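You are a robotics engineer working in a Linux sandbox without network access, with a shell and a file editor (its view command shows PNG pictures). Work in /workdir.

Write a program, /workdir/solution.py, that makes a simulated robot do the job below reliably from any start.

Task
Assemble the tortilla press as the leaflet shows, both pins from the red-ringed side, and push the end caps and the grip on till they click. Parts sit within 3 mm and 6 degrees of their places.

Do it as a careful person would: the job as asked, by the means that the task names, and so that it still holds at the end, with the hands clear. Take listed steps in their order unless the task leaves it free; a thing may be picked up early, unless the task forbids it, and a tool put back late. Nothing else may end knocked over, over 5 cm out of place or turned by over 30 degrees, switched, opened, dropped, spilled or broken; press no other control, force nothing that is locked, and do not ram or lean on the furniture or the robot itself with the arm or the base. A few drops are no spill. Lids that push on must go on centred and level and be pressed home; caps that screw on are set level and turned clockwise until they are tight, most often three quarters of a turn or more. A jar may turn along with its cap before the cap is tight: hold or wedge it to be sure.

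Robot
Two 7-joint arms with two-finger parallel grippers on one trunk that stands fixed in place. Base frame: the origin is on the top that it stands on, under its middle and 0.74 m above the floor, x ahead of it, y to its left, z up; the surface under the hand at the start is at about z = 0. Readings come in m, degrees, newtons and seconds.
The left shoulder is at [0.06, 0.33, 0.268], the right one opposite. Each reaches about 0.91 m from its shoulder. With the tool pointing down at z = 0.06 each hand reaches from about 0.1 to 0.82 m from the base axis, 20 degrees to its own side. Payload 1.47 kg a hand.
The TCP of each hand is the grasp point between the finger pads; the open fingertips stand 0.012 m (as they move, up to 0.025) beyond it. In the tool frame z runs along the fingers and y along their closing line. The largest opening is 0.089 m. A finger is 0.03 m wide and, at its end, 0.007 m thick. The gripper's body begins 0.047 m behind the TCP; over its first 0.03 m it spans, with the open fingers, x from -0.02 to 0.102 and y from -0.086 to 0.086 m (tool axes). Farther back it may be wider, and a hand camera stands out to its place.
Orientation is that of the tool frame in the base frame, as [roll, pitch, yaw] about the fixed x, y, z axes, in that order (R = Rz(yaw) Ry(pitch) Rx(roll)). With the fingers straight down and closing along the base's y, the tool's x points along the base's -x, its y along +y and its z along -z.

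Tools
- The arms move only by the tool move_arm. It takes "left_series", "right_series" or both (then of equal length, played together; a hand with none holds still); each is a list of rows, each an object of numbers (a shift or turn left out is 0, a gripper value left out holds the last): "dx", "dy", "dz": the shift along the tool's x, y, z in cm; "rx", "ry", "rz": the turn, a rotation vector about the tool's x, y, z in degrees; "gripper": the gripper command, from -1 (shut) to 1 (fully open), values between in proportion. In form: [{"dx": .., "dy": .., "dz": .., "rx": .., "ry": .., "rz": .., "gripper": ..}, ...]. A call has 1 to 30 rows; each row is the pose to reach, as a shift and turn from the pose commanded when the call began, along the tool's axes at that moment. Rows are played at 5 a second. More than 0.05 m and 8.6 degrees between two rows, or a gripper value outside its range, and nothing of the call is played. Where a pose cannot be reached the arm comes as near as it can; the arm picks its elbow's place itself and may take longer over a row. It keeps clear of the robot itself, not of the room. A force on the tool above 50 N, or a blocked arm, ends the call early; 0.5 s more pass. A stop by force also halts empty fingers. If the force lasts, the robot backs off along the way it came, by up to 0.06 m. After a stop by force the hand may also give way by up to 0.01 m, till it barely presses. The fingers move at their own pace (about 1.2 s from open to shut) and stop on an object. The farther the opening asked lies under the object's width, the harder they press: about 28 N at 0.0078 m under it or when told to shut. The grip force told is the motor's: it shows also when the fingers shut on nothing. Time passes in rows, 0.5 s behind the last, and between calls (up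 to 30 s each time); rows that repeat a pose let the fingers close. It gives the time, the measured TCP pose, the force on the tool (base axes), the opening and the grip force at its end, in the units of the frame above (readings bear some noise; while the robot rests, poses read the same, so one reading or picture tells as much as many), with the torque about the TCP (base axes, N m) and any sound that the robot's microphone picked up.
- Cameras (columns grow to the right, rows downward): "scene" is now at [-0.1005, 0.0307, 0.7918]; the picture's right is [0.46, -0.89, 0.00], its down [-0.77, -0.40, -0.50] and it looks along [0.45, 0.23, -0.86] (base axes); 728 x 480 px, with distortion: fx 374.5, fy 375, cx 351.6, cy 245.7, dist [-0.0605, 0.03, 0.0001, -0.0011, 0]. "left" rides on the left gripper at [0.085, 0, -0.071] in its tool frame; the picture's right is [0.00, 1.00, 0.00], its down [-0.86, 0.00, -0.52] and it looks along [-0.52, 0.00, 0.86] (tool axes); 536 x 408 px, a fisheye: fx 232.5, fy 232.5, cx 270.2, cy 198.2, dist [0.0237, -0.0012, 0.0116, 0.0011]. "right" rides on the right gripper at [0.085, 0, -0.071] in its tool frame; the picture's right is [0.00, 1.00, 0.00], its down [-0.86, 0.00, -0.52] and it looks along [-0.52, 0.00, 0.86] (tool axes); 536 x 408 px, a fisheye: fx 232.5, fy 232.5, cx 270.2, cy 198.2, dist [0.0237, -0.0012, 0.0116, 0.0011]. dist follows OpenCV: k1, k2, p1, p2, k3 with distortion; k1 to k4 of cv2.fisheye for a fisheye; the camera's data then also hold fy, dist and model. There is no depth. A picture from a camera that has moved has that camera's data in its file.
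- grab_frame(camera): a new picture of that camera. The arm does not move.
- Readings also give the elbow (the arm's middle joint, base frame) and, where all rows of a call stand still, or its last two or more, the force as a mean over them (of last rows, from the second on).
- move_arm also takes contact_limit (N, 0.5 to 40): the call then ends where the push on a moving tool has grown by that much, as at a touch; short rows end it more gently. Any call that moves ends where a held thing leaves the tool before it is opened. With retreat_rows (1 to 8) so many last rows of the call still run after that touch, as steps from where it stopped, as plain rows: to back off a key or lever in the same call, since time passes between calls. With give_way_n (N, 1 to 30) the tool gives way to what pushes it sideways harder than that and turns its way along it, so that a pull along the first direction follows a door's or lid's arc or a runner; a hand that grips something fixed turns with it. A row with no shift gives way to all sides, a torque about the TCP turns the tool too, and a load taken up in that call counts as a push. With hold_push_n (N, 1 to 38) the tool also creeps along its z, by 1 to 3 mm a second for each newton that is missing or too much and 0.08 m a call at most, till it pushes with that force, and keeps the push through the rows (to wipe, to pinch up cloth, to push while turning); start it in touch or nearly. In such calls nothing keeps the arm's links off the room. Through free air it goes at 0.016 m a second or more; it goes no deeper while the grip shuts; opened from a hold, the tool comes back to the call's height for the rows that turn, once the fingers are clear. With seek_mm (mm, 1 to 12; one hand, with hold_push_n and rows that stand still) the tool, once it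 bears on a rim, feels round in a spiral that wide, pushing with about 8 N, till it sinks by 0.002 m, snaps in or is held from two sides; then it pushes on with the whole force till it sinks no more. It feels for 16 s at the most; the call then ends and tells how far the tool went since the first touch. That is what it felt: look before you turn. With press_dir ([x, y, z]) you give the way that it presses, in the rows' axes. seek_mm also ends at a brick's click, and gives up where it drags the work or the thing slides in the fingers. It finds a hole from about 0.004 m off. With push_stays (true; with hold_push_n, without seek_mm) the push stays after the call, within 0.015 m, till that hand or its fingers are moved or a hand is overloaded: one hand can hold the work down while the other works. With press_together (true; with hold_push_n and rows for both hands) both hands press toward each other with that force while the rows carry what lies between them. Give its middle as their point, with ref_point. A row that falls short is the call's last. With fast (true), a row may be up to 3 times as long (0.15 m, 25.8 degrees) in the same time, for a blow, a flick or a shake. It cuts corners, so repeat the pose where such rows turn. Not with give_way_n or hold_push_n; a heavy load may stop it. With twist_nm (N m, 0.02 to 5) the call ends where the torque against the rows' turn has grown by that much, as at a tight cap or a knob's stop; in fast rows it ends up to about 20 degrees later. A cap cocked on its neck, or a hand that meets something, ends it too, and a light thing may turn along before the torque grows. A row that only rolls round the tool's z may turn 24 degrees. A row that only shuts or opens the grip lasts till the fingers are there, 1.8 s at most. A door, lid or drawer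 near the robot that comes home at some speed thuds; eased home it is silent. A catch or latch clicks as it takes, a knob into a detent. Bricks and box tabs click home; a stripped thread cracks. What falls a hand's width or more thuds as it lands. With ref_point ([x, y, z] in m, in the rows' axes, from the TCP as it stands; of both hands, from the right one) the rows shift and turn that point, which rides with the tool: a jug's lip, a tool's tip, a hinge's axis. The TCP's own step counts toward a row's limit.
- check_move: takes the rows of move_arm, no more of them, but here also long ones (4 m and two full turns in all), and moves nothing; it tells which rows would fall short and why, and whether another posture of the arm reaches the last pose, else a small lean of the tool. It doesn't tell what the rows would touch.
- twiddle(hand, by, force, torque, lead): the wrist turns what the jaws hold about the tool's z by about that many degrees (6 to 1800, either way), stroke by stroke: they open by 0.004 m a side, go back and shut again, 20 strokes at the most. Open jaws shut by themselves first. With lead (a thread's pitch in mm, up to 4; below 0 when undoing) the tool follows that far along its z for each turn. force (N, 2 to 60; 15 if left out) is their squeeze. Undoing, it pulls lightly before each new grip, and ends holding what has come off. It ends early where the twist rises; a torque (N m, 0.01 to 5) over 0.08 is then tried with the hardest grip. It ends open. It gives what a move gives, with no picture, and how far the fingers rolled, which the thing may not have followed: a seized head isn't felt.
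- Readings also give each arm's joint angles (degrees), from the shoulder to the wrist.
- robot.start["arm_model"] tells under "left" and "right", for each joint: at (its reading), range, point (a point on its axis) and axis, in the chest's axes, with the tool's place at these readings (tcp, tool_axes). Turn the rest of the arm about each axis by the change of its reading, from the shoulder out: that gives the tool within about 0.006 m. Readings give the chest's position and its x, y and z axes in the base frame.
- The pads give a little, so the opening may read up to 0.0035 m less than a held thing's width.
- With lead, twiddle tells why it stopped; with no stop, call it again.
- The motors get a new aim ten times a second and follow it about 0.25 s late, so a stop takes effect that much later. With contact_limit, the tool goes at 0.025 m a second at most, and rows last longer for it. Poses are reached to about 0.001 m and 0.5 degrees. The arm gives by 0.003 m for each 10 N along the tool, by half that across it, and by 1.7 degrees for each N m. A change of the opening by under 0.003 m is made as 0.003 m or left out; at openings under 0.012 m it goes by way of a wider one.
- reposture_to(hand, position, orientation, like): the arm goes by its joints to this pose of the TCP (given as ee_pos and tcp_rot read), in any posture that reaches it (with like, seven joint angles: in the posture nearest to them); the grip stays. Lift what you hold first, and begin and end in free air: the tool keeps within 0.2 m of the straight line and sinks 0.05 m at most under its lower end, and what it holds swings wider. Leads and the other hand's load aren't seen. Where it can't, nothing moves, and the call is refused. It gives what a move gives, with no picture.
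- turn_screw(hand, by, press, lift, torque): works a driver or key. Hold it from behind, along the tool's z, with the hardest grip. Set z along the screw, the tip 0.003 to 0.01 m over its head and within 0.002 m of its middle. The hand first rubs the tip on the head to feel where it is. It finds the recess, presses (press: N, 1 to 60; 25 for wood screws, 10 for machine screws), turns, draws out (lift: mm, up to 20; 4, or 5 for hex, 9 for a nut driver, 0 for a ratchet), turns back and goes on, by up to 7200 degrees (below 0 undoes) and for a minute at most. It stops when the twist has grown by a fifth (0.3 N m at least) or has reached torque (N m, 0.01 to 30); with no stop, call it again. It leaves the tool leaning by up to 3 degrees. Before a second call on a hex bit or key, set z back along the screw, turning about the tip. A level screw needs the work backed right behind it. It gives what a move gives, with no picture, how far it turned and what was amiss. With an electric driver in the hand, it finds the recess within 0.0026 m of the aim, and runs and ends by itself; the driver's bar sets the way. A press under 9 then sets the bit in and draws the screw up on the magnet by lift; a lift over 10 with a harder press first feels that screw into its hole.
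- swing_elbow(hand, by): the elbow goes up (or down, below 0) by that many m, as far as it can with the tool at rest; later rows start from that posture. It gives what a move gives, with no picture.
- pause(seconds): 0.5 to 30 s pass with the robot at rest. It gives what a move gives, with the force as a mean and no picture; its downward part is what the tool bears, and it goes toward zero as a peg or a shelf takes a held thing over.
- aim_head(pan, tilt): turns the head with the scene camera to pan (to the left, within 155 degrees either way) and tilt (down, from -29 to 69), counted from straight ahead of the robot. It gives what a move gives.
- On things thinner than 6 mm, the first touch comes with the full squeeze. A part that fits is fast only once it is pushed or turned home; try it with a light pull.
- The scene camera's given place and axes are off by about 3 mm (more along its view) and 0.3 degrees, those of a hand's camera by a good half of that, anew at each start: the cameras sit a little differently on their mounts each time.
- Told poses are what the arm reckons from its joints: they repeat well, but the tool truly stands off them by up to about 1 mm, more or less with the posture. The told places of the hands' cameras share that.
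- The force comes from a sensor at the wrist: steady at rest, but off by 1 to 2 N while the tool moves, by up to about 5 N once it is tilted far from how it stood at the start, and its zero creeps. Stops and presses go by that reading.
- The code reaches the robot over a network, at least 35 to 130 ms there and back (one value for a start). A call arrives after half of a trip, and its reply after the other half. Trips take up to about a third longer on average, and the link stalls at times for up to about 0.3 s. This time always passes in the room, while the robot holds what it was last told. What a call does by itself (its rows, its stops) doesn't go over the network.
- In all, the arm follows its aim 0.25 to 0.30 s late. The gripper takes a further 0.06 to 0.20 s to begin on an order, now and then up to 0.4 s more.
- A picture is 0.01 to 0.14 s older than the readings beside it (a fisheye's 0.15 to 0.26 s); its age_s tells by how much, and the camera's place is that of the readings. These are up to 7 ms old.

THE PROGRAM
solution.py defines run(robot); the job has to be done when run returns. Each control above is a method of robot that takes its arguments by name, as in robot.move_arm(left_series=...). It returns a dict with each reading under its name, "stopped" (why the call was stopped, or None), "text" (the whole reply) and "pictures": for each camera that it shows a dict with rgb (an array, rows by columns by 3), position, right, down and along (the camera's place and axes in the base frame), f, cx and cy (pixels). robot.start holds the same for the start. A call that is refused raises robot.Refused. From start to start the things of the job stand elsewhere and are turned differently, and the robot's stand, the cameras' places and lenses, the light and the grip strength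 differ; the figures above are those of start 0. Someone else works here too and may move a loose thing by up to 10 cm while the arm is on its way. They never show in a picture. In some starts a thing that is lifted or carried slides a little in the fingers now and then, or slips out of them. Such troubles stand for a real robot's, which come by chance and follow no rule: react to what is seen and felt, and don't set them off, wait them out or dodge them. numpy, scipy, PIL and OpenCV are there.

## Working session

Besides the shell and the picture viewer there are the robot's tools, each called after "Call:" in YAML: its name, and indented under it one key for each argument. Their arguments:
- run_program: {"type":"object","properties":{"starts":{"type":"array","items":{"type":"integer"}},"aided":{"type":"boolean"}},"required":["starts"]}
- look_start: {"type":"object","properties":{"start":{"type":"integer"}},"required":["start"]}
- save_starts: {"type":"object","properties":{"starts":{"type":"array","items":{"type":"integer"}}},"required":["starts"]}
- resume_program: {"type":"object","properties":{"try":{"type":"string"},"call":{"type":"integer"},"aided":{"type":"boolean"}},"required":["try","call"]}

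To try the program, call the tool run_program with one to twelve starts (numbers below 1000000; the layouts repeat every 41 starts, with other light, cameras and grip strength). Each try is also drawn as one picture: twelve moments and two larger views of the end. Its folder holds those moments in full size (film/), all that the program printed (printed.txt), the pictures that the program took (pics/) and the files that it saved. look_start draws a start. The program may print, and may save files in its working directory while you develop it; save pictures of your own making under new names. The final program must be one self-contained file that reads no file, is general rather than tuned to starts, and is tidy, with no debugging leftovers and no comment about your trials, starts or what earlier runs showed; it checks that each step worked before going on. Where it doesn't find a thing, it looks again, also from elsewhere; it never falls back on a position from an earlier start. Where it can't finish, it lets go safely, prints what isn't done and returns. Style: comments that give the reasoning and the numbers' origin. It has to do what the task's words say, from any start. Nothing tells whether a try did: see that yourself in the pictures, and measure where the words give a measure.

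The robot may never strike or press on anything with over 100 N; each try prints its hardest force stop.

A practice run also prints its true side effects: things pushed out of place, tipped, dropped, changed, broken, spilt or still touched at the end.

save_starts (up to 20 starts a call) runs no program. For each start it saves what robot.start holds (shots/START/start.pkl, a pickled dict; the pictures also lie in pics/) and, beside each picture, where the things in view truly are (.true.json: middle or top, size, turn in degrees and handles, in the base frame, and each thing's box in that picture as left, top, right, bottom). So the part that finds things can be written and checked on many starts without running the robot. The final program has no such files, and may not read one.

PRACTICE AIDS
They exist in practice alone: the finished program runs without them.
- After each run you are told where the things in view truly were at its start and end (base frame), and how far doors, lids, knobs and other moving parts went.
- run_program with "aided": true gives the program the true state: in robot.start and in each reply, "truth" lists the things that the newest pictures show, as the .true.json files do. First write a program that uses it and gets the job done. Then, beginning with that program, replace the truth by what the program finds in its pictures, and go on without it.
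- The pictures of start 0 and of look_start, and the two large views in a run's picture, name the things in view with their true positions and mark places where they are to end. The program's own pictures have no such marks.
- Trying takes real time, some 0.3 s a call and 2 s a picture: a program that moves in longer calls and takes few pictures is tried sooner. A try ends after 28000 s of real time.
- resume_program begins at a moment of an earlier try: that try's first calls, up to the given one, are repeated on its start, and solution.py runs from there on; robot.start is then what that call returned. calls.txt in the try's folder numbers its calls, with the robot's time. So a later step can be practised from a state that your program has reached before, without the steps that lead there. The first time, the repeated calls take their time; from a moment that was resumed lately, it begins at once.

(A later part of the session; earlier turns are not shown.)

```bash
cd /workdir && wc -l src/* && cat src/k_job.py
```

```text
   110 src/a_geom.py
   117 src/b_solids.py
    58 src/c_parts.py
   198 src/d_camera.py
   111 src/e_search.py
   116 src/f_body.py
   197 src/g_room.py
   238 src/h_arm.py
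   232 src/i_plan.py
   363 src/j_sight.py
   446 src/k_job.py
  2186 total


# ----------------------------------------------------------------------------
# The job
# ----------------------------------------------------------------------------

class Job:
    def __init__(self, robot):
        self.link, self.room = Link(robot), Room()
        self.arms = {side: Arm(self.link, self.room, side) for side in SHOULDER}
        for side, arm in self.arms.items():
            arm.other = self.arms[OTHER[side]]
        self.sight, self.planner = Sight(self.link, self.room, self.arms), Planner(self.room)

    def pick(self, arm, part, G, seat):
        """Grips the part and lifts it. Gives False, with nothing touched, if it lies otherwise than planned."""
        kind, planned, seated = part.kind, part.pose, part.carrier is not None
        for _ in range(3):
            before = part.pose
            arm.go(pose(HOVER) @ part.pose @ G, kind.opening, [part.pose @ G])
            picture = self.sight.look(arm.side)
            if self.sight.track_lying(part, picture) is False:
                self.sight.find(part, picture)
                return False
            if np.any(np.greater(gap(planned, part.pose), (0.015, 15))):
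                return False
            if np.all(np.less(gap(before, part.pose), (0.004, 4))):
                break
        # If the grip fails, the part is searched anew; a small one on the press can't have gone far.
        part.inspected = seated and kind not in LARGE
        if not arm.descend(part.pose @ G, 6):
            raise Mishap(f"the fingers met something on their way down to the {part.name}")
        width = arm.grip()
        # The lever's bar is 11.4 mm wide and 15 mm high, so the jaws tell if it has fallen on its side.
        on_side = kind is LEVERS and abs(width - 15.6 * MM) < 1.4 * MM
        if abs(width - kind.width) > 2.2 * MM and not on_side:
            raise Mishap(f"the fingers didn't close on the {part.name}")
        arm.load, part.inspected, part.bound, part.home = part, True, False, None if seated else part.pose
        part.put(part.pose, arm)
        # What is already on the press has to come off the way that it went on.
        if seated and not arm.line(moved(arm.pose, seat.outward(self.room.base.pose)), 0.004, contact_limit=8):
            self.leave(arm, self.room.base)
            raise Mishap(f"the {part.name} doesn't come off the press")
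        arm.lift(0.045)
        if on_side:
            self.roll_over(arm)
        return not on_side

    def roll_over(self, arm):
        """No hand can turn the lever by a right angle close to the table. So it is passed to the other
        hand, which lays it down upright."""
        lever, taker = arm.load, arm.other
        lever.put(lever.pose @ shift(z=-2.3 * MM), arm)
        giving, taking, T = self.planner.handover(arm.side, lever)
        arm.go(giving)
        taker.go(taking @ shift(z=-0.05), LEVERS.opening + 6 * MM)
        if not taker.line(taking, 0.005, contact_limit=6) or abs(taker.grip() - LEVERS.width) > 2.2 * MM:
            taker.release(LEVERS.opening + 6 * MM)
            taker.line(taking @ shift(z=-0.05))
            raise Mishap("the other hand didn't get hold of the lever")
        arm.release(LEVERS.opening + 6 * MM)
        taker.load, lever.home = lever, None
        lever.put(T, taker)
        arm.line(giving @ shift(z=-0.05))
        self.lay(taker, self.planner.resting_place(taker.side, lever))
        lever.inspected = False

    def leave(self, arm, carrier=None):
        part = arm.load
        arm.release(part.kind.opening)
        part.put(part.pose, carrier)
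        arm.lift(0.045)

    def lay(self, arm, place):
        """Lays what the hand holds on the table."""
        part = arm.load
        arm.go(pose(HOVER) @ place @ inv(part.offset))
        part.inspected = self.sight.track_load(arm, self.sight.look(arm.side))
        self.lower(arm, place)
        self.leave(arm)
        part.put(place)

    def lower(self, arm, place):
        """Lowers the load till its weight is off the hand and it presses with some 3 N, for which the arm
        gives by up to 4 mm. Tells how far above its place it stopped. A mere brush may stop it too, so it
        goes on once more; a lever that has tipped in the fingers is then pressed level, which takes 4 N."""
        goal = place @ inv(arm.load.offset)
        near, below = pose(0.006 * UP) @ goal, pose(-0.004 * UP) @ goal
        for limit in {PLATES: (7, 7), LEVERS: (4, 9)}.get(arm.load.kind, (4, 4)):
            arm.follow(steps(arm.pose, near, 0.005) + steps(near, below, 0.002), contact_limit=limit)
            height = arm.load.pose[2, 3] - place[2, 3]
            if height < 0.003:
                break
        return height

    def fetch(self, part, seat):
        """Gets the part into a hand that can bring it to its seat."""
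        self.inspect_base()
        if isinstance(part.carrier, Arm):
            if part.bound:
                return part.carrier
            self.recover(lay_down=True)
        for _ in range(6):
            if not part.inspected:
                self.sight.inspect(part)
            ways, holds = self.planner.direct(part, seat), self.planner.holds(part)
            # Grey on grey, the lever's ends don't show well on the press; on the table they do.
            by_table = not ways or part.kind is LEVERS and part.carrier is not None
            if by_table or ways[0][0] > 2:
                aside = self.planner.lay_aside(part, seat, holds[:8]) if holds else None
                if aside and (by_table or aside[0] + (3 if part.kind is PINS else 1) < ways[0][0]):
                    _, side, G, place = aside
                    if self.pick(self.arms[side], part, G, seat):
                        self.lay(self.arms[side], place)
                    continue
            if not ways:
                part.inspected = part.carrier is not None
                self.make_reachable()
                raise Mishap(f"no hand can take the {part.name} to its place")
            _, side, G = ways[0]
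            if self.pick(self.arms[side], part, G, seat):
                part.bound = True
                return self.arms[side]
        raise Mishap(f"the {part.name} couldn't be taken up")

    def inspect_base(self):
        """After a search, the base's place is only roughly known. A disc in the hand would hide it."""
        if not self.room.base.inspected:
            self.recover(lay_down=any(part.carrier in self.arms.values() for part in self.room.parts[:2]))
            self.sight.inspect(self.room.base)

    def measure_base(self, picture):
        if self.sight.track_base(picture) is False:
            self.sight.find(self.room.base, picture)
            raise Mishap("the base wasn't where it had been")

    def present(self, arm, seat):
        way = seat.way(self.room.base.pose) @ inv(arm.load.offset)
        arm.go(way[0], then=way[1:])
        self.align(arm, seat)

    def align(self, arm, seat):
        """Brings the load to the stand-off before its seat. Load and press are measured in the same
        picture, so that the errors of the arm and the camera's place cancel."""
        part, lever = arm.load, self.room.parts[2]
        for _ in range(4):
            picture = self.sight.look(arm.side)
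            if self.sight.track_load(arm, picture) is False:
                raise Mishap(f"the {part.name} doesn't sit in the fingers as it should")
            self.measure_base(picture)
            press = self.room.base.pose
            if part.kind is GRIPS:
                # The lever has play on its pin, so the grip is lined up with the lever itself.
                lever.offset = flat(*lever.offset[:2, 3], yaw_of(lever.offset), LEVER_SEAT.pose[2, 3])
                self.sight.track(lever, picture, (0.5, 0.5, 0, 0, 0, 0.7), (1, 1, 0, 0, 0, 3))
                press = lever.pose @ inv(LEVER_SEAT.pose)
            goal = seat.way(press)[1] @ inv(part.offset)
            distance, angle = gap(arm.pose, goal)
            if not arm.descend(goal, 5):
                raise Mishap(f"the {part.name} met something before its place")
            if distance < 0.003 and angle < 2:
                break

    def let_go(self, arm, seat):
        """Leaves the load on the press and looks from above whether it stays in its seat."""
        part, base = arm.load, self.room.base
        self.leave(arm, base)
        part.put(base.pose @ seat.pose, base)
        picture = self.sight.look(arm.side)
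        self.measure_base(picture)
        if not self.sight.track(part, picture, (1.5, 1.5, 0, 0, 0, 1), (6, 6, 0, 0, 0, 5)):
            self.sight.find(part, picture)
            raise Mishap(f"the {part.name} didn't stay on the press")
        if not seat.holds(part):
            raise Mishap(f"the {part.name} isn't quite in its place")

    def lay_in(self, part, seat):
        """Liner, plate and lever are lowered into their seats. If a lug or an eye lands on an ear,
        it is tried 2 mm (1 degree about the dish's middle) to either side."""
        base, aim = self.room.base, seat
        arm = self.fetch(part, seat)
        self.present(arm, seat)
        for turned in (1, -1, None):
            arm.way_out = arm.pose
            if self.lower(arm, base.pose @ aim.pose) < 0.003:
                return self.let_go(arm, seat)
            arm.draw_back()
            if turned:
                aim = seat.at(turn("z", turned) @ seat.pose)
                self.align(arm, aim)
        raise Mishap(f"the {part.name} stopped above its seat")

    def slide(self, arm, seat, force, beyond):
        """Pushes the load along its axis to its seat. Tells by how much it stopped short."""
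        place = self.room.base.pose @ seat.pose
        inward = -unit(seat.outward(self.room.base.pose))
        if arm.way_out is None:
            arm.way_out = arm.pose
        arm.line(moved(place, beyond * inward) @ inv(arm.load.offset), 0.004, contact_limit=force)
        return (place - arm.measured @ arm.load.offset)[:3, 3] @ inward

    def insert_pin(self, pin, k):
        """A pin slides in loosely; 5 N is less than moves the press. The camera looks down on its tip and
        tells its height least well, so a tip that meets the ear is tried higher and lower."""
        hinged, seat = self.room.parts[1 + k], PIN_SEATS[k]
        if pin.carrier is not self.room.base and not SEATS[1 + k].holds(hinged):
            self.recover(lay_down=True)
            self.lay_in(hinged, SEATS[1 + k])
        arm, aim, blocked = self.fetch(pin, seat), seat, 0
        self.present(arm, seat)
        for tipped in (2.5, -2.5, 5, 8, None):
            short = self.slide(arm, aim, 5, 0.001)
            # Under 30 mm short, the tip is through the hinged part, and only has to find the far ear's hole.
            if 0.003 < short < 0.03:
                short = self.slide(arm, aim, 7, 0.002)
            if short < 0.003:
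                return self.let_go(arm, seat)
            arm.draw_back()
            # 35 to 55 mm short, the tip is through the ear, and it is the hinged part that is in its way.
            blocked += 0.035 < short < 0.055
            if blocked == 2:
                self.recover(lay_down=True)
                self.lay_in(hinged, SEATS[1 + k])
                break
            if tipped:
                aim = seat.at(seat.pose @ turn("y", tipped))
                self.align(arm, aim)
        raise Mishap("the pin didn't go through")

    def track_pin(self, pin, k, picture):
        """In its ears, a pin can only have slid along them."""
        guesses = ((self.room.base.pose @ PIN_SEATS[k].pose @ shift(out * MM), 8, 0.1) for out in range(0, 25, 5))
        return self.sight.track(pin, picture, (2, 0.5, 0.3, 0, 0, 0.5), (6, 0.5, 0.3, 0, 0, 2), guesses=guesses)

    def put_cap(self, pin, cap, k):
        """The cap goes on up to its catch and then takes the loose pin along for the last 2 mm. If the pin
        has gone farther, the cap isn't on and would fall off; it is then tried higher and lower."""
        seat = CAP_SEATS[k]
        for raised in (0, 0.8, -0.8):
            if not PIN_SEATS[k].holds(pin):
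                self.recover(lay_down=True)
                self.insert_pin(pin, k)
            arm, aim = self.fetch(cap, seat), seat.at(shift(z=raised * MM) @ seat.pose)
            self.present(arm, aim)
            short = self.slide(arm, aim, 5, 0)
            seen = self.track_pin(pin, k, self.sight.look(arm.side))
            if seen and short + (pin.offset - PIN_SEATS[k].pose)[0, 3] < 0.006:
                return self.let_go(arm, seat)
            arm.draw_back()
            self.track_pin(pin, k, self.sight.look(arm.side))
        raise Mishap("the cap didn't go onto the pin")

    def worker(self, tools, opening):
        """The arm and the one of these tool poses at the press that suit each other best."""
        ways = [(cost + 0.5 * gap(arm.pose, self.room.base.pose @ G)[0], arm, G) for arm in self.arms.values()
                for cost, G in zip(self.planner.working(arm.side, tools, opening), tools)]
        cost, arm, G = min(ways, key=lambda way: way[0])
        if not np.isfinite(cost):
            self.make_reachable()
            raise Mishap("no hand reaches its place at the press")
        return arm, G

    def click_cap(self, pin, cap, tools):
        """The cap's catch takes more force than would push the press away, so one hand squeezes
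        the pin's head and the cap together."""
        base = self.room.base
        self.inspect_base()
        arm, G = self.worker(tools, OPEN)
        arm.go(pose(0.7 * HOVER) @ base.pose @ G, OPEN, [base.pose @ G])
        picture = self.sight.look(arm.side)
        self.measure_base(picture)
        for part in (pin, cap):
            self.sight.track(part, picture, (1.5, 0.5, 0.3, 0, 0, 0.5), (6, 0.5, 0.3, 0, 0, 2))
        head, end = pin.offset[0, 3] + PIN.high[0], cap.offset[0, 3] + CAP.low[0]
        if not arm.descend(base.pose @ shift((head + end) / 2) @ G, 4):
            raise Mishap("the jaws didn't go over the pin and its cap")
        self.link.heard = ""
        length = arm.grip()
        # The pair may have play between the ears; it is left with the pin's head against its ear.
        arm.line(base.pose @ shift(-0.001) @ G, 0.002)
        arm.release(OPEN)
        arm.lift(0.05)
        # Clicked together they measure 81.3 mm in the jaws, loose 2 mm more.
        if "snap" not in self.link.heard and not 0.0795 < length < 0.0822:
            raise Mishap("the cap didn't click")

    def push_grip(self, grip):
        """The grip clicks at 16 N and the press slides at 9 N, so the other hand holds it by an ear."""
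        base, lever, seat = self.room.base, self.room.parts[2], GRIP_SEAT
        arm = self.fetch(grip, seat)
        holder = arm.other
        costs = self.planner.holding(arm.side, base.pose @ seat.pose @ inv(grip.offset))[0]
        if not np.isfinite(costs.min()):
            raise Mishap("the other hand can't hold the press")
        G = HOLDS[costs.argmin()]
        self.present(arm, seat)
        holder.go(pose(HOVER) @ base.pose @ G, HOLD_OPENING)
        self.measure_base(self.sight.look(holder.side))
        if not holder.descend(base.pose @ G, 6):
            raise Mishap("the fingers met something on their way down to the ear")
        holder.grip()
        # The spigot's taper catches the grip from 2 mm off; if it doesn't, the grip is tried all round that.
        for across, up in ((0, 0), (0, 2.5), (0, -2.5), (2.5, 1), (-2.5, 1), (0, 5)):
            aim = seat.at(shift(across * MM, 0, up * MM) @ seat.pose)
            self.align(arm, aim)
            if self.slide(arm, aim.at(lever.offset @ inv(LEVER_SEAT.pose) @ aim.pose), 8, -0.045) < 0.05:
                break
            arm.draw_back()
        else:
            raise Mishap("the grip didn't go onto the lever")
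        if self.slide(arm, seat, 10, -0.006) > 0.012:
            raise Mishap("the grip sticks on the lever")
        # Both arms give by some 0.5 mm for each newton, so the hand aims well beyond the seat.
        self.link.heard = ""
        for beyond in (0.012, 0.016, 0.020, 0.025):
            self.slide(arm, seat, 28, beyond)
            if "snap" in self.link.heard or arm.push > 27:
                break
        arm.ease()
        if "snap" not in self.link.heard:
            raise Mishap("the grip didn't click")
        arm.release(grip.kind.opening)
        grip.put(base.pose @ seat.pose, base)
        holder.release(HOLD_OPENING)
        holder.lift(0.06)
        arm.lift(0.06)

    def askew(self, part, seat, picture):
        """How far a hinged part's middle lies to the side of its place."""
        if not self.sight.track(part, picture, (1.5, 1.5, 0, 0, 0, 1), (6, 3, 0, 0, 0, 5)):
            raise Mishap(f"the {part.name} doesn't show in its place")
        return abs(apply(part.offset, part.kind.middle)[0] - apply(seat.pose, part.kind.middle)[0])

    def true_up(self, *hinged):
        """Plate and lever have some degrees of play on their pins. The finished press is looked over, and a
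        part that is off by over half of the 3 mm allowed is gripped and drawn straight."""
        base = self.room.base
        for _ in range(4):
            self.inspect_base()
            picture = self.sight.view(apply(base.pose, BASE.hull), UP, 0.15)
            if picture is None:
                raise Mishap("no hand gets a view of the press")
            self.measure_base(picture)
            off, part, seat = max(((self.askew(*pair, picture), *pair) for pair in hinged), key=lambda item: item[0])
            if off < 1.6 * MM:
                return
            arm, G = self.worker([seat.pose @ G for G in part.kind.grasps], part.kind.opening)
            arm.go(pose(HOVER) @ base.pose @ G, part.kind.opening, [base.pose @ G])
            picture = self.sight.look(arm.side)
            self.measure_base(picture)
            self.askew(part, seat, picture)
            start = part.pose @ inv(seat.pose) @ G
            if not arm.descend(start, 6):
                raise Mishap(f"the fingers met something on their way down to the {part.name}")
            arm.grip()
            # Only the swing is undone: along the press, the pin holds the part.
            along = apply(inv(base.pose), start[:3, 3])[1] - G[1, 3]
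            arm.line(base.pose @ shift(0, along) @ G, 0.002)
            arm.release(part.kind.opening)
            part.put(base.pose @ seat.pose, base)
            arm.lift(0.06)
        raise Mishap("the plate or the lever doesn't stay straight")

    def make_reachable(self):
        """Draws the press to where the arms get at both its hinges and at the lever's end. That can be done
        as long as the lever's pin isn't in the jaws' way."""
        if self.room.parts[5].carrier:
            return
        for thing in [self.room.base] + self.room.parts:
            if not thing.inspected:
                self.sight.inspect(thing)
        for _ in range(3):
            way = self.planner.work_place()
            if way is None:
                return
            side, G, places = way
            arm, base = self.arms[side], self.room.base
            arm.go(pose(1.5 * HOVER) @ base.pose @ G, TOW_OPENING, np.array(places[::3]) @ G)
            self.measure_base(self.sight.look(side))
            goal = base.pose @ G
            if not arm.descend(goal, 6):
                raise Mishap("the fingers met something on their way down to the base")
            arm.grip()
            arm.follow([goal @ inv(G) @ inv(places[0]) @ T @ G for T in places[1:] + places[-1:]])
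            place = arm.measured @ inv(G)
            base.put(flat(*place[:2, 3], yaw_of(place)))
            arm.release(TOW_OPENING)
            arm.lift(0.075)
            base.inspected = False
            picture = self.sight.view(apply(base.pose, BASE.hull), UP, 0.14) or self.sight.look(side)
            base.inspected = bool(self.sight.track_base(picture))
            self.inspect_base()
            self.sight.track(self.room.parts[1], picture, (1.5, 1.5, 0, 0, 0, 1), (6, 6, 0, 0, 0, 3))

    def recover(self, lay_down):
        """Gets both hands out of the work. A load stays in its hand, unless it is to be gripped anew."""
        for arm in sorted(self.arms.values(), key=lambda arm: arm.load is None):
            if arm.load is None and (arm.gripping or arm.opening < 0.02):
                arm.release(max(arm.opening + 14 * MM, 0.035))
            elif arm.load and not arm.draw_back():
                self.leave(arm, self.room.base)
            if arm.pose[2, 3] < 0.11:
                arm.lift(0.12 - arm.pose[2, 3])
        for arm in self.arms.values():
            if arm.met is not None:
                spot, arm.met = arm.met, None
                self.sight.review(spot)
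            if arm.load and lay_down:
                self.lay(arm, self.planner.resting_place(arm.side, arm.load))

    def attempt(self, step, *arguments):
        for count in range(8):
            try:
                if count:
                    self.recover(lay_down=count % 2 == 0)
                return step(*arguments)
            except Mishap as mishap:
                print("Mishap:", mishap)
                trouble = mishap
        raise trouble

    def assemble(self):
        liner, plate, lever, grip, *small = self.room.parts
        tasks = [("find the parts", self.sight.survey), ("lay in the liner", self.lay_in, liner, LINER_SEAT),
                 ("lay on the plate", self.lay_in, plate, PLATE_SEAT), ("place the press", self.make_reachable)]
        for k, hinge in enumerate(("plate", "lever")):
            pin, cap = small[k], small[2 + k]
            tasks += [("lay in the lever", self.lay_in, lever, LEVER_SEAT)] * k
            tasks += [(f"pin the {hinge}", self.insert_pin, pin, k),
                      (f"cap the {hinge}'s pin", self.put_cap, pin, cap, k),
                      (f"click the {hinge}'s cap", self.click_cap, pin, cap, SQUEEZES[k])]
        tasks += [("push on the grip", self.push_grip, grip),
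                  ("true up the plate and the lever", self.true_up, (plate, PLATE_SEAT), (grip, GRIP_SEAT))]
        for k, (_, *step) in enumerate(tasks):
            try:
                self.attempt(*step)
            except Mishap:
                print("Not done:", ", ".join(task[0] for task in tasks[k:]))
                with contextlib.suppress(Mishap):
                    self.attempt(self.recover, True)
                return
        print("Done: the press is assembled.")


def run(robot):
    Job(robot).assemble()
```

```bash
cd /workdir && cat src/j_sight.py
```

```text
# ----------------------------------------------------------------------------
# Looking: finding the things, and measuring them again before each use
# ----------------------------------------------------------------------------

# The share of a thing's edges that must show where they should: to find it, and to know it again.
# Plain parts show nearly all of theirs; on the base, metal often stands against metal.
FOUND = {BASES: 0.45, PLATES: 0.6, LINERS: 0.75, LEVERS: 0.6, GRIPS: 0.75, PINS: 0.6, CAPS: 0.75}
KNOWN = {BASES: 0.45, PLATES: 0.6, LINERS: 0.7, LEVERS: 0.4, GRIPS: 0.7, PINS: 0.6, CAPS: 0.78}


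class Sight:
    def __init__(self, link, room, arms):
        self.link, self.room, self.arms = link, room, arms
        self.mounts = {side: np.eye(4) for side in arms}
        self.finger_views = {side: [] for side in arms}

    def look(self, camera):
        """A picture with its camera's true place, and with the robot's own body masked out.
        Its `near` twin is for what the hand holds, which nothing but that hand can hide."""
        data = self.link.call("grab_frame", camera=camera)["pictures"][camera]
        picture = Picture(data)
        if camera in self.arms:
            self.arms[camera].pose = picture.frame @ inv(CAMERA)
            self.calibrate(self.arms[camera], data)
            picture.frame = picture.frame @ self.mounts[camera]
            picture.cover(apply(self.arms[camera].pose, piece) for piece in hand_outline(self.arms[camera].opening))
        picture.near = copy.copy(picture)
        for arm in self.arms.values():
            middles, radii = arm.posture.balls()
            first = -6 if arm.side == camera else 0
            picture.cover_balls(middles[0, first:], radii[first:])
            picture.cover(apply(shift(*SHOULDER[arm.side][:2]), solid.corners) for solid in COLUMN.solids)
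        picture.cover(solid.corners for solid in POLE.solids)
        return picture

    def calibrate(self, arm, data):
        """The cameras sit up to 3 mm off on their mounts. The open fingers show by how much."""
        views, nominal = self.finger_views[arm.side], pose(CAMERA[:3, 3])
        if arm.opening > OPEN - 0.5 * MM and len(views) < 5:
            views.append(Picture(data, CAMERA))
            seen = Fit(FINGER_EDGES, nominal, views, (2, 2, 2, 0.17, 0.17, 0.17), 16).pose
            self.mounts[arm.side] = inv(CAMERA) @ nominal @ inv(seen) @ CAMERA

    def look_round(self):
        pictures = []
        for pan in (-45, 0, 45):
            self.link.call("aim_head", pan=pan, tilt=60)
            pictures.append(self.look("scene"))
        return pictures

    def view(self, points, normal, height):
        """Takes a hand that holds nothing large to where it sees the most of a face at these points, and looks."""
        options, aim = [], points.mean(0) * (1, 1, 0) + height * UP
        offsets = np.linspace(-1, 1, 5) * (0.08 + height)
        # The hands stay ahead of the robot's feet; between these and the camera's pole it is too tight.
        aim[0] = max(aim[0], 0.1)
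        poses = np.array([upright(aim + (x, y, 0), yaw) for x in offsets for y in offsets for yaw in range(0, 360, 30)
                          if aim[0] + x >= 0.1])
        for side, arm in self.arms.items():
            if arm.gripping and (arm.load is None or arm.load.kind in (LINERS, PLATES)):
                continue
            lens, posture, gain = copy.copy(self.finger_views[side][0]), Posture(side, poses), []
            lens.cover(hand_outline(OPEN))
            for T in poses:
                lens.frame = T @ CAMERA
                shown = lens.shows(lens.project(points), border=40) & ~POLE.hides(lens.frame[:3, 3], points)
                gain.append(np.mean(np.sqrt(lens.density(points, normal)) * shown))
            cost = (self.room.strain(side, poses, OPEN) + np.abs(posture.roll - arm.posture.roll[0]) / 400
                    + np.linalg.norm(poses[:, :3, 3] - arm.pose[:3, 3], axis=1) - 25 * (height + 0.07) * np.array(gain))
            if arm.other.gripping:
                cost += 2
                cost[apart(posture.balls(), arm.other.posture.balls())[:, 0] < 0.04] = np.inf
            options += [(c, side, T) for c, T, g in zip(cost, poses, gain) if np.isfinite(c) and g > 0]
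        for _ in range(4):
            if not options:
                break
            _, side, T = min(options, key=lambda option: option[0])
            with contextlib.suppress(Mishap):
                self.arms[side].go(T, None if self.arms[side].gripping else OPEN)
                return self.look(side)
            options = [option for option in options if option[1] != side or gap(option[2], T)[0] > 0.02]
        return None

    def fill_in(self, pictures, sought=None):
        """Adds the hands' views of those stretches of the table that the pictures miss or show too small:
        of the wide ones, or, for a thing that is still sought, of every nook."""
        room, table = self.room, self.room.table
        points = Plan([], table.frame, table.half, 0.01).points
        wanted = np.min([np.linalg.norm((points - s)[..., :2], axis=-1) for s in SHOULDER.values()], 0) < 0.75
        if sought:
            screens = self.screens([sought])
            wanted &= room.distance(points, [sought]) > 0.01
        else:
            screens = [(LEAFLET, room.leaflet.pose)]
            wanted &= room.distance(points, room.parts + [room.base, room.rest]) > 0.03
            wanted &= apply(inv(room.leaflet.pose), points)[..., 1] < 0
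        for _ in range(8 if sought else 5):
            # A cap needs some 6 pixels across to be noticed.
            wanted &= Plan(pictures, table.frame, table.half, 0.01, screens).density < 0.08
            if not ndimage.binary_erosion(wanted, np.ones((1, 1) if sought else (3, 3))).any():
                break
            unseen = ndimage.gaussian_filter(wanted.astype(float), 5) * wanted
            near = wanted & (np.linalg.norm(points - points.reshape(-1, 3)[unseen.argmax()], axis=-1) < 0.15)
            pictures = pictures + list(filter(None, [self.view(points[near][::3], UP, 0.2)]))
            wanted &= ~near
        return pictures

    def survey(self):
        room = self.room
        pictures = [self.look(side) for side in self.arms] + self.look_round()
        room.table = Table(pictures)
        room.leaflet.put(find_leaflet(pictures, room.table).pose)
        room.table.face(room.leaflet.pose)
        missing = self.search([room.base] + room.parts, self.fill_in(pictures))
        for thing in missing:
            self.find(thing)
        self.place_rest()

    def place_rest(self):
        """The rest, wood on wood, hardly shows. It stands under the shafts of the two pins, 59 mm apart."""
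        a, b = (part for part in self.room.parts if part.kind is PINS)
        if a.carrier is b.carrier is None and abs(np.linalg.norm(a.middle - b.middle) - 0.059) < 0.01:
            yaw = heading(a.middle - b.middle) + 90
            yaw += 180 * (abs(wrap(yaw - yaw_of(a.pose + b.pose))) > 90)
            self.room.rest.put(flat(*(a.middle + b.middle)[:2] / 2, yaw) @ pose(-PINS.middle))

    def screens(self, but):
        return [(t.shape, t.pose) for t in self.room.things if t not in but and t is not self.room.rest]

    def search(self, things, pictures, around=None):
        """Looks for things all over the table, or within 0.14 m of a point. Gives those not found."""
        room, missing = self.room, list(things)
        frame, half = room.table.frame, room.table.half + 0.05
        if around is not None:
            frame, half = shift(*around[:2]), (0.3, 0.3)
        # The large things go first, to be masked out for the small ones. The three discs look alike
        # from afar, so each disc goes to the thing whose edges it fits best.
        for kinds in ((BASES, PLATES, LINERS), (LEVERS,), (GRIPS,), (PINS,), (CAPS,)):
            offers, unknown = [], missing + [t for t in room.parts if t.carrier in missing]
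            for kind in kinds:
                if any(thing.kind is kind for thing in missing):
                    plan = Plan(pictures, frame @ shift(z=kind.level), half, screens=self.screens(unknown))
                    allowed = np.minimum(room.table.inside(plan.points),
                                         LEAFLET.distance(apply(inv(room.leaflet.pose), plan.points), 0.05)) > 0.02
                    if around is not None:
                        allowed &= np.linalg.norm((plan.points - around)[..., :2], axis=-1) < 0.14
                    offers += self.offers(kind, plan, allowed, pictures, self.screens(unknown))
            taken = []
            for _, kind, T in sorted(offers, key=lambda offer: -offer[0]):
                thing = next((t for t in missing if t.kind is kind), None)
                if thing and all(np.linalg.norm(apply(T, kind.middle) - t.middle) > 0.6 * t.kind.size for t in taken):
                    thing.put(T)
                    thing.inspected = kind in (LINERS, PLATES)
                    missing.remove(thing)
                    taken.append(thing)
        return missing

    def stances(self, kind, spot):
        """One view hardly tells a pin's height. It is on the rest, unless that is known to stand elsewhere."""
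        rest = self.room.rest
        if kind is PINS and (rest.offset is None or np.linalg.norm(
                np.abs(apply(inv(rest.pose), spot))[:2] - (0.008, 0.029)) < 0.02):
            return [1]
        return range(len(kind.stances))

    def offers(self, kind, plan, allowed, pictures, screens):
        """Fits at the likeliest places. The footprint of a pin's head or a cap doesn't tell its direction. A pin's
        head fits either way round, so the amount of its matching edges decides, not their share."""
        def fitted(T):
            return Fit(kind.shape, T, [picture], (6, 6, 0, 0, 0, 10), 16 if riders else 8, screens,
                       level(T @ pose(kind.middle)), riders)

        merit = Fit.evidence if kind is PINS else lambda fit: fit.score
        riders = self.room.riders if kind is BASES else ()
        all_round = {PINS: range(0, 360, 8), CAPS: range(0, 360, 30)}.get(kind)
        matches = plan.matches(kind.shape, kind.middle, kind.colour, allowed, 3, 360 if all_round else 6)
        for score, x, y, yaws in (match for match in matches if match[0] > 0.25):
            yaws = all_round or [*yaws[:3], yaws[0] + 180]
            if riders:
                # They blur the base's footprint, so turns close to its last one are tried too.
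                yaws += [yaw_of(self.room.base.pose) + turned for turned in range(-20, 21, 10)]
            poses = [kind.lying(x, y, yaw, stance) for stance in self.stances(kind, (x, y, 0)) for yaw in yaws]
            picture = max(pictures, key=lambda p: Edges(p, kind.shape, poses[0], 1, screens).weight.sum())
            fit = max(map(fitted, poses), key=merit)
            fit = max(fit, fitted(kind.turned(fit.pose, 180)), key=merit)
            if fit.score > FOUND[kind]:
                yield score * fit.score, kind, fit.pose

    def search_near(self, thing, picture):
        """Whether the picture shows the thing near its last place. A large part may have fallen onto the press.
        As a hand goes on for a moment after a slip, that is tried within 6 cm and 15 degrees."""
        room, kind, around, yaw = self.room, thing.kind, thing.middle, yaw_of(thing.pose)
        found = not self.search([thing], [picture], around)
        if kind not in LARGE or np.linalg.norm((around - room.base.middle)[:2]) > 0.3:
            return found

        def fitted(x, y, yaw, spread, reach):
            T = room.settled(thing, kind.lying(x, y, yaw))
            return Fit(kind.shape, T, [picture], spread, reach, self.screens([thing]), level(T @ pose(kind.middle)))

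        if not found or gap(thing.pose, room.settled(thing, thing.pose))[0] > 0.002:
            if self.track_base(picture) is False:
                self.search([room.base], [picture], room.base.middle)
            offsets = np.arange(-0.06, 0.07, 0.02)
            fits = sorted((fitted(around[0] + x, around[1] + y, yaw + turned, (10, 10, 0, 0, 0, 8), 16)
                           for x in offsets for y in offsets for turned in (0, 15, -15)), key=Fit.evidence)
            best = max((fitted(*apply(fit.pose, kind.middle)[:2], yaw_of(fit.pose), (5, 5, 2, 2, 2, 4), 8)
                        for fit in fits[-12:]), key=Fit.evidence)
            if best.score > KNOWN[kind]:
                raised = apply(best.pose, kind.middle)[2] - kind.stances[0][2, 3]
                thing.put(best.pose, room.base if raised > 0.004 else None)
                return True
        return found

    def find(self, thing, picture=None):
        """Finds a thing that isn't where it was: nearby first, then anywhere, from all sides."""
        thing.inspected = False
        if thing.offset is not None:
            if picture and not self.search([thing], [picture], thing.middle):
                return
            picture = self.view(thing.middle + 0.06 * ring("z", (0, 0, 0), 0, 1, 8), UP, 0.2)
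            if picture and self.search_near(thing, picture):
                return
        pictures = self.fill_in(self.look_round())
        if self.search([thing], pictures) and self.search([thing], self.fill_in(pictures, thing)):
            raise Mishap(f"the {thing.name} is nowhere to be seen")

    def track(self, thing, picture, tight, loose, pivot=None, guesses=(), sure=0, doubt=None):
        """Measures a thing again. It is taken to be within `tight` of its last pose, unless it fits clearly
        better within `loose`: one view can't tell all freedoms apart. Guesses (pose, reach, the gain that they
        need) are tried while the score is poor or under `sure`, or if that pose was a rough one. Tells whether the thing is there,
        or None if too little of its place shows or the score lies in the range of `doubt`."""
        screens, known = self.screens([thing]), KNOWN[thing.kind]
        pivot = level(thing.pose @ pose(thing.kind.middle)) if pivot is None else pivot
        # Looking far for edges, a faint one may be taken over by a strong neighbour.
        near, far = (Fit(thing.shape, thing.pose, [picture], tight, reach, screens, pivot) for reach in (2, 6))
        best = far if far.score > near.score + 0.03 else near
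        if best.count < 12:
            return None
        for T, reach, gain in itertools.chain([(thing.pose, 16, 0.05)], guesses):
            fit = Fit(thing.shape, T, [picture], loose, reach, screens, pivot)
            if fit.score > best.score + gain and fit.count > 0.5 * best.count:
                best = fit
            if best.score > max(known + 0.15, sure) and thing.inspected:
                break
        if doubt and doubt[0] < best.score < doubt[1]:
            return None
        if best.score > known:
            lying_lever = thing.kind is LEVERS and not isinstance(thing.carrier, Arm)
            thing.put(self.endwise(picture, best.pose, screens) if lying_lever else best.pose, thing.carrier)
        return bool(best.score > known)

    def endwise(self, picture, T, screens):
        """The lever's long edges fit anywhere along it, and the gleam on its eye can pass for the bar's end.
        So it is slid along with only the edges across it counting. To move it takes 2.5 more of their samples."""
        def evidence(slid):
            edges = Edges(picture, LEVER, slid, 2, screens)
            crosswise = edges.weight * (np.abs(LEVER.tangents[edges.index, 1]) < 0.7)
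            return crosswise @ (np.minimum(edges.pull(slid, 0.9)[2], 1) - 0.3)

        shifts = np.arange(-24, 25) * 0.75 * MM
        found = np.array([evidence(T @ shift(0, by)) for by in shifts])
        return T @ shift(0, shifts[found.argmax()]) if found.max() > found[22:27].max() + 2.5 else T

    def track_lying(self, part, picture):
        """On the table a lever scores over 0.85; moved along itself, it still gets 0.6 by its long edges."""
        slides = range(-120, 121, 15) if part.kind is LEVERS and part.carrier is None else ()
        guesses = ((part.pose @ shift(0, by * MM), 16, 0.05) for by in slides)
        return self.track(part, picture, (3, 3, 0, 0, 0, 4), (8, 8, 0, 0, 0, 10), guesses=guesses, sure=0.85)

    def track_base(self, picture):
        """Once the plate hides most of the base, what lies on it helps to find it again."""
        base = self.room.base

        def guesses():
            yield Fit(BASE, base.pose, [picture], (8, 8, 0, 0, 0, 4), 16, self.screens(self.room.press),
                      riders=self.room.riders).pose, 8, 0.05
            for x, y, yaw in itertools.product((0, -0.006, 0.006), (0, -0.006, 0.006), (0, -2.5, 2.5)):
                yield base.pose @ flat(x, y, yaw), 4, 0.05

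        # A plate held over it shades the few edges that still show, and the shadow's border may pass for one.
        # A base that has moved scores under 0.2.
        shaded = any(arm.load and arm.load.kind is PLATES for arm in self.arms.values())
        found = self.track(base, picture, (1.5, 1.5, 0.3, 0, 0, 0.5), (8, 8, 0.3, 0, 0, 4), guesses=guesses(),
                           doubt=(0.3, 0.7) if shaded else None)
        # It stands on the table; its measured height only takes up the camera's own error.
        base.put(flat(*base.pose[:2, 3], yaw_of(base.pose), np.clip(base.pose[2, 3], -0.8 * MM, 0.8 * MM)))
        return found

    def track_load(self, arm, picture):
        """The jaws centre a part and square it, but between them its weight may make it sink and tip.
        From above that hardly shows on a narrow part, so there it is only believed on strong evidence."""
        part = arm.load
        pads = level(arm.pose @ shift(z=fingertip(arm.opening) - 0.008))
        guesses = ((pads @ shift(z=-sunk * MM) @ turn("y", tipped) @ inv(pads) @ part.pose, 8, 0.1)
                   for tipped in ([0] if part.kind is CAPS else (0, 7, -7, 14, -14, 22, -22, 32)) for sunk in (0, 6, 12))
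        sinking, tipping = {PINS: (6, 1.5), CAPS: (6, 1.5), LEVERS: (1.5, 1)}.get(part.kind, (6, 6))
        # Flat flanks lie truer in the pads than a picture can tell.
        askew = 0 if part.kind in (PLATES, LINERS) else 0.5
        return self.track(part, picture.near, (0.4, 0.3, 0.7, 0, 0.5, askew), (1, 0.5, sinking, 0, tipping, 2 * askew),
                          pads, guesses)

    def hole(self, picture, T):
        """How much darker the middle of the end face at T is than its rim; None if it doesn't show."""
        inner, outer = (apply(T, np.vstack([ring("x", (0, 0, 0), 0, r, 12) for r in radii]) * MM)
                        for radii in ((1, 2.5), (7, 8)))
        if T[:3, 0] @ unit(picture.frame[:3, 3] - T[:3, 3]) < 0.35 or not picture.shows(picture.project(outer)).all():
            return None
        inner, outer = (np.median(picture.sample(picture.tones, picture.project(p))[:, 0]) for p in (inner, outer))
        return 1 - (inner + 3) / (outer + 3)

    def roundness(self, picture, T):
        """How much the tone varies across the lever where its spigot would be: on the flat bar it doesn't."""
        points = [[(x, y, 5.5) for x in range(-3, 4)] for y in range(-222, -181, 5)]
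        tones = picture.sample(picture.tones, picture.project(apply(T, np.array(points) * MM)))
        return np.median(np.linalg.norm(tones.std(1), axis=-1)) / (tones[..., 0].mean() + 20)

    def open_end(self, part, picture):
        """Caps and the grip are alike at both ends but for the hole, and a cap is about as long as it is thick.
        So each end is looked at in turn, till the hole shows: its middle is 0.4 to 0.8 darker than its rim."""
        def refit(T):
            return Fit(part.shape, T, [picture], (2, 2, 0, 0, 0, 4), 8, self.screens([part])).pose

        ends = [refit(part.kind.turned(part.pose, a)) for a in ((0, 180, 90, 270) if part.kind is CAPS else (0, 180))]
        darkness = [self.hole(picture, T) for T in ends]
        for k, T in enumerate(ends):
            if darkness[k] is None and max(d or 0 for d in darkness) < 0.45:
                picture = self.view(T[None, :3, 3], T[:3, 0], 0.07)
                if picture:
                    ends[k] = refit(T)
                    darkness[k] = self.hole(picture, ends[k])
        return ends[int(np.argmax([0.25 if d is None else d for d in darkness]))]

    def inspect(self, part):
        """A close look, which also tells which end is which."""
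        for _ in range(3):
            picture = self.view(apply(part.pose, part.shape.hull), UP, 0.06 + 0.4 * np.ptp(part.shape.hull, axis=0).max())
            before = part.middle
            if picture is None or not self.search_near(part, picture):
                self.find(part)
                picture = None
            elif np.linalg.norm(part.middle - before) < 0.03:
                break
        if picture and part.kind in (CAPS, GRIPS):
            part.put(self.open_end(part, picture))
        elif picture and part.kind is LEVERS and part.carrier is None:
            part.put(max((part.pose, LEVERS.turned(part.pose, 180)), key=lambda T: self.roundness(picture, T)))
        elif picture and part.kind is BASES:
            self.track_base(picture)
        elif part.kind is PINS:
            self.place_rest()
        part.inspected = True

    def review(self, spot):
        """Where a hand has met something, the things within its girth and a move's 10 cm are in doubt."""
        for thing in [self.room.base] + self.room.parts:
            if thing.carrier is None and thing.offset is not None:
                if thing.shape.distance(apply(inv(thing.pose), spot[None]), 0)[0] < 0.18:
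                    thing.inspected = False
                    if thing.kind is not BASES:
                        self.inspect(thing)
```

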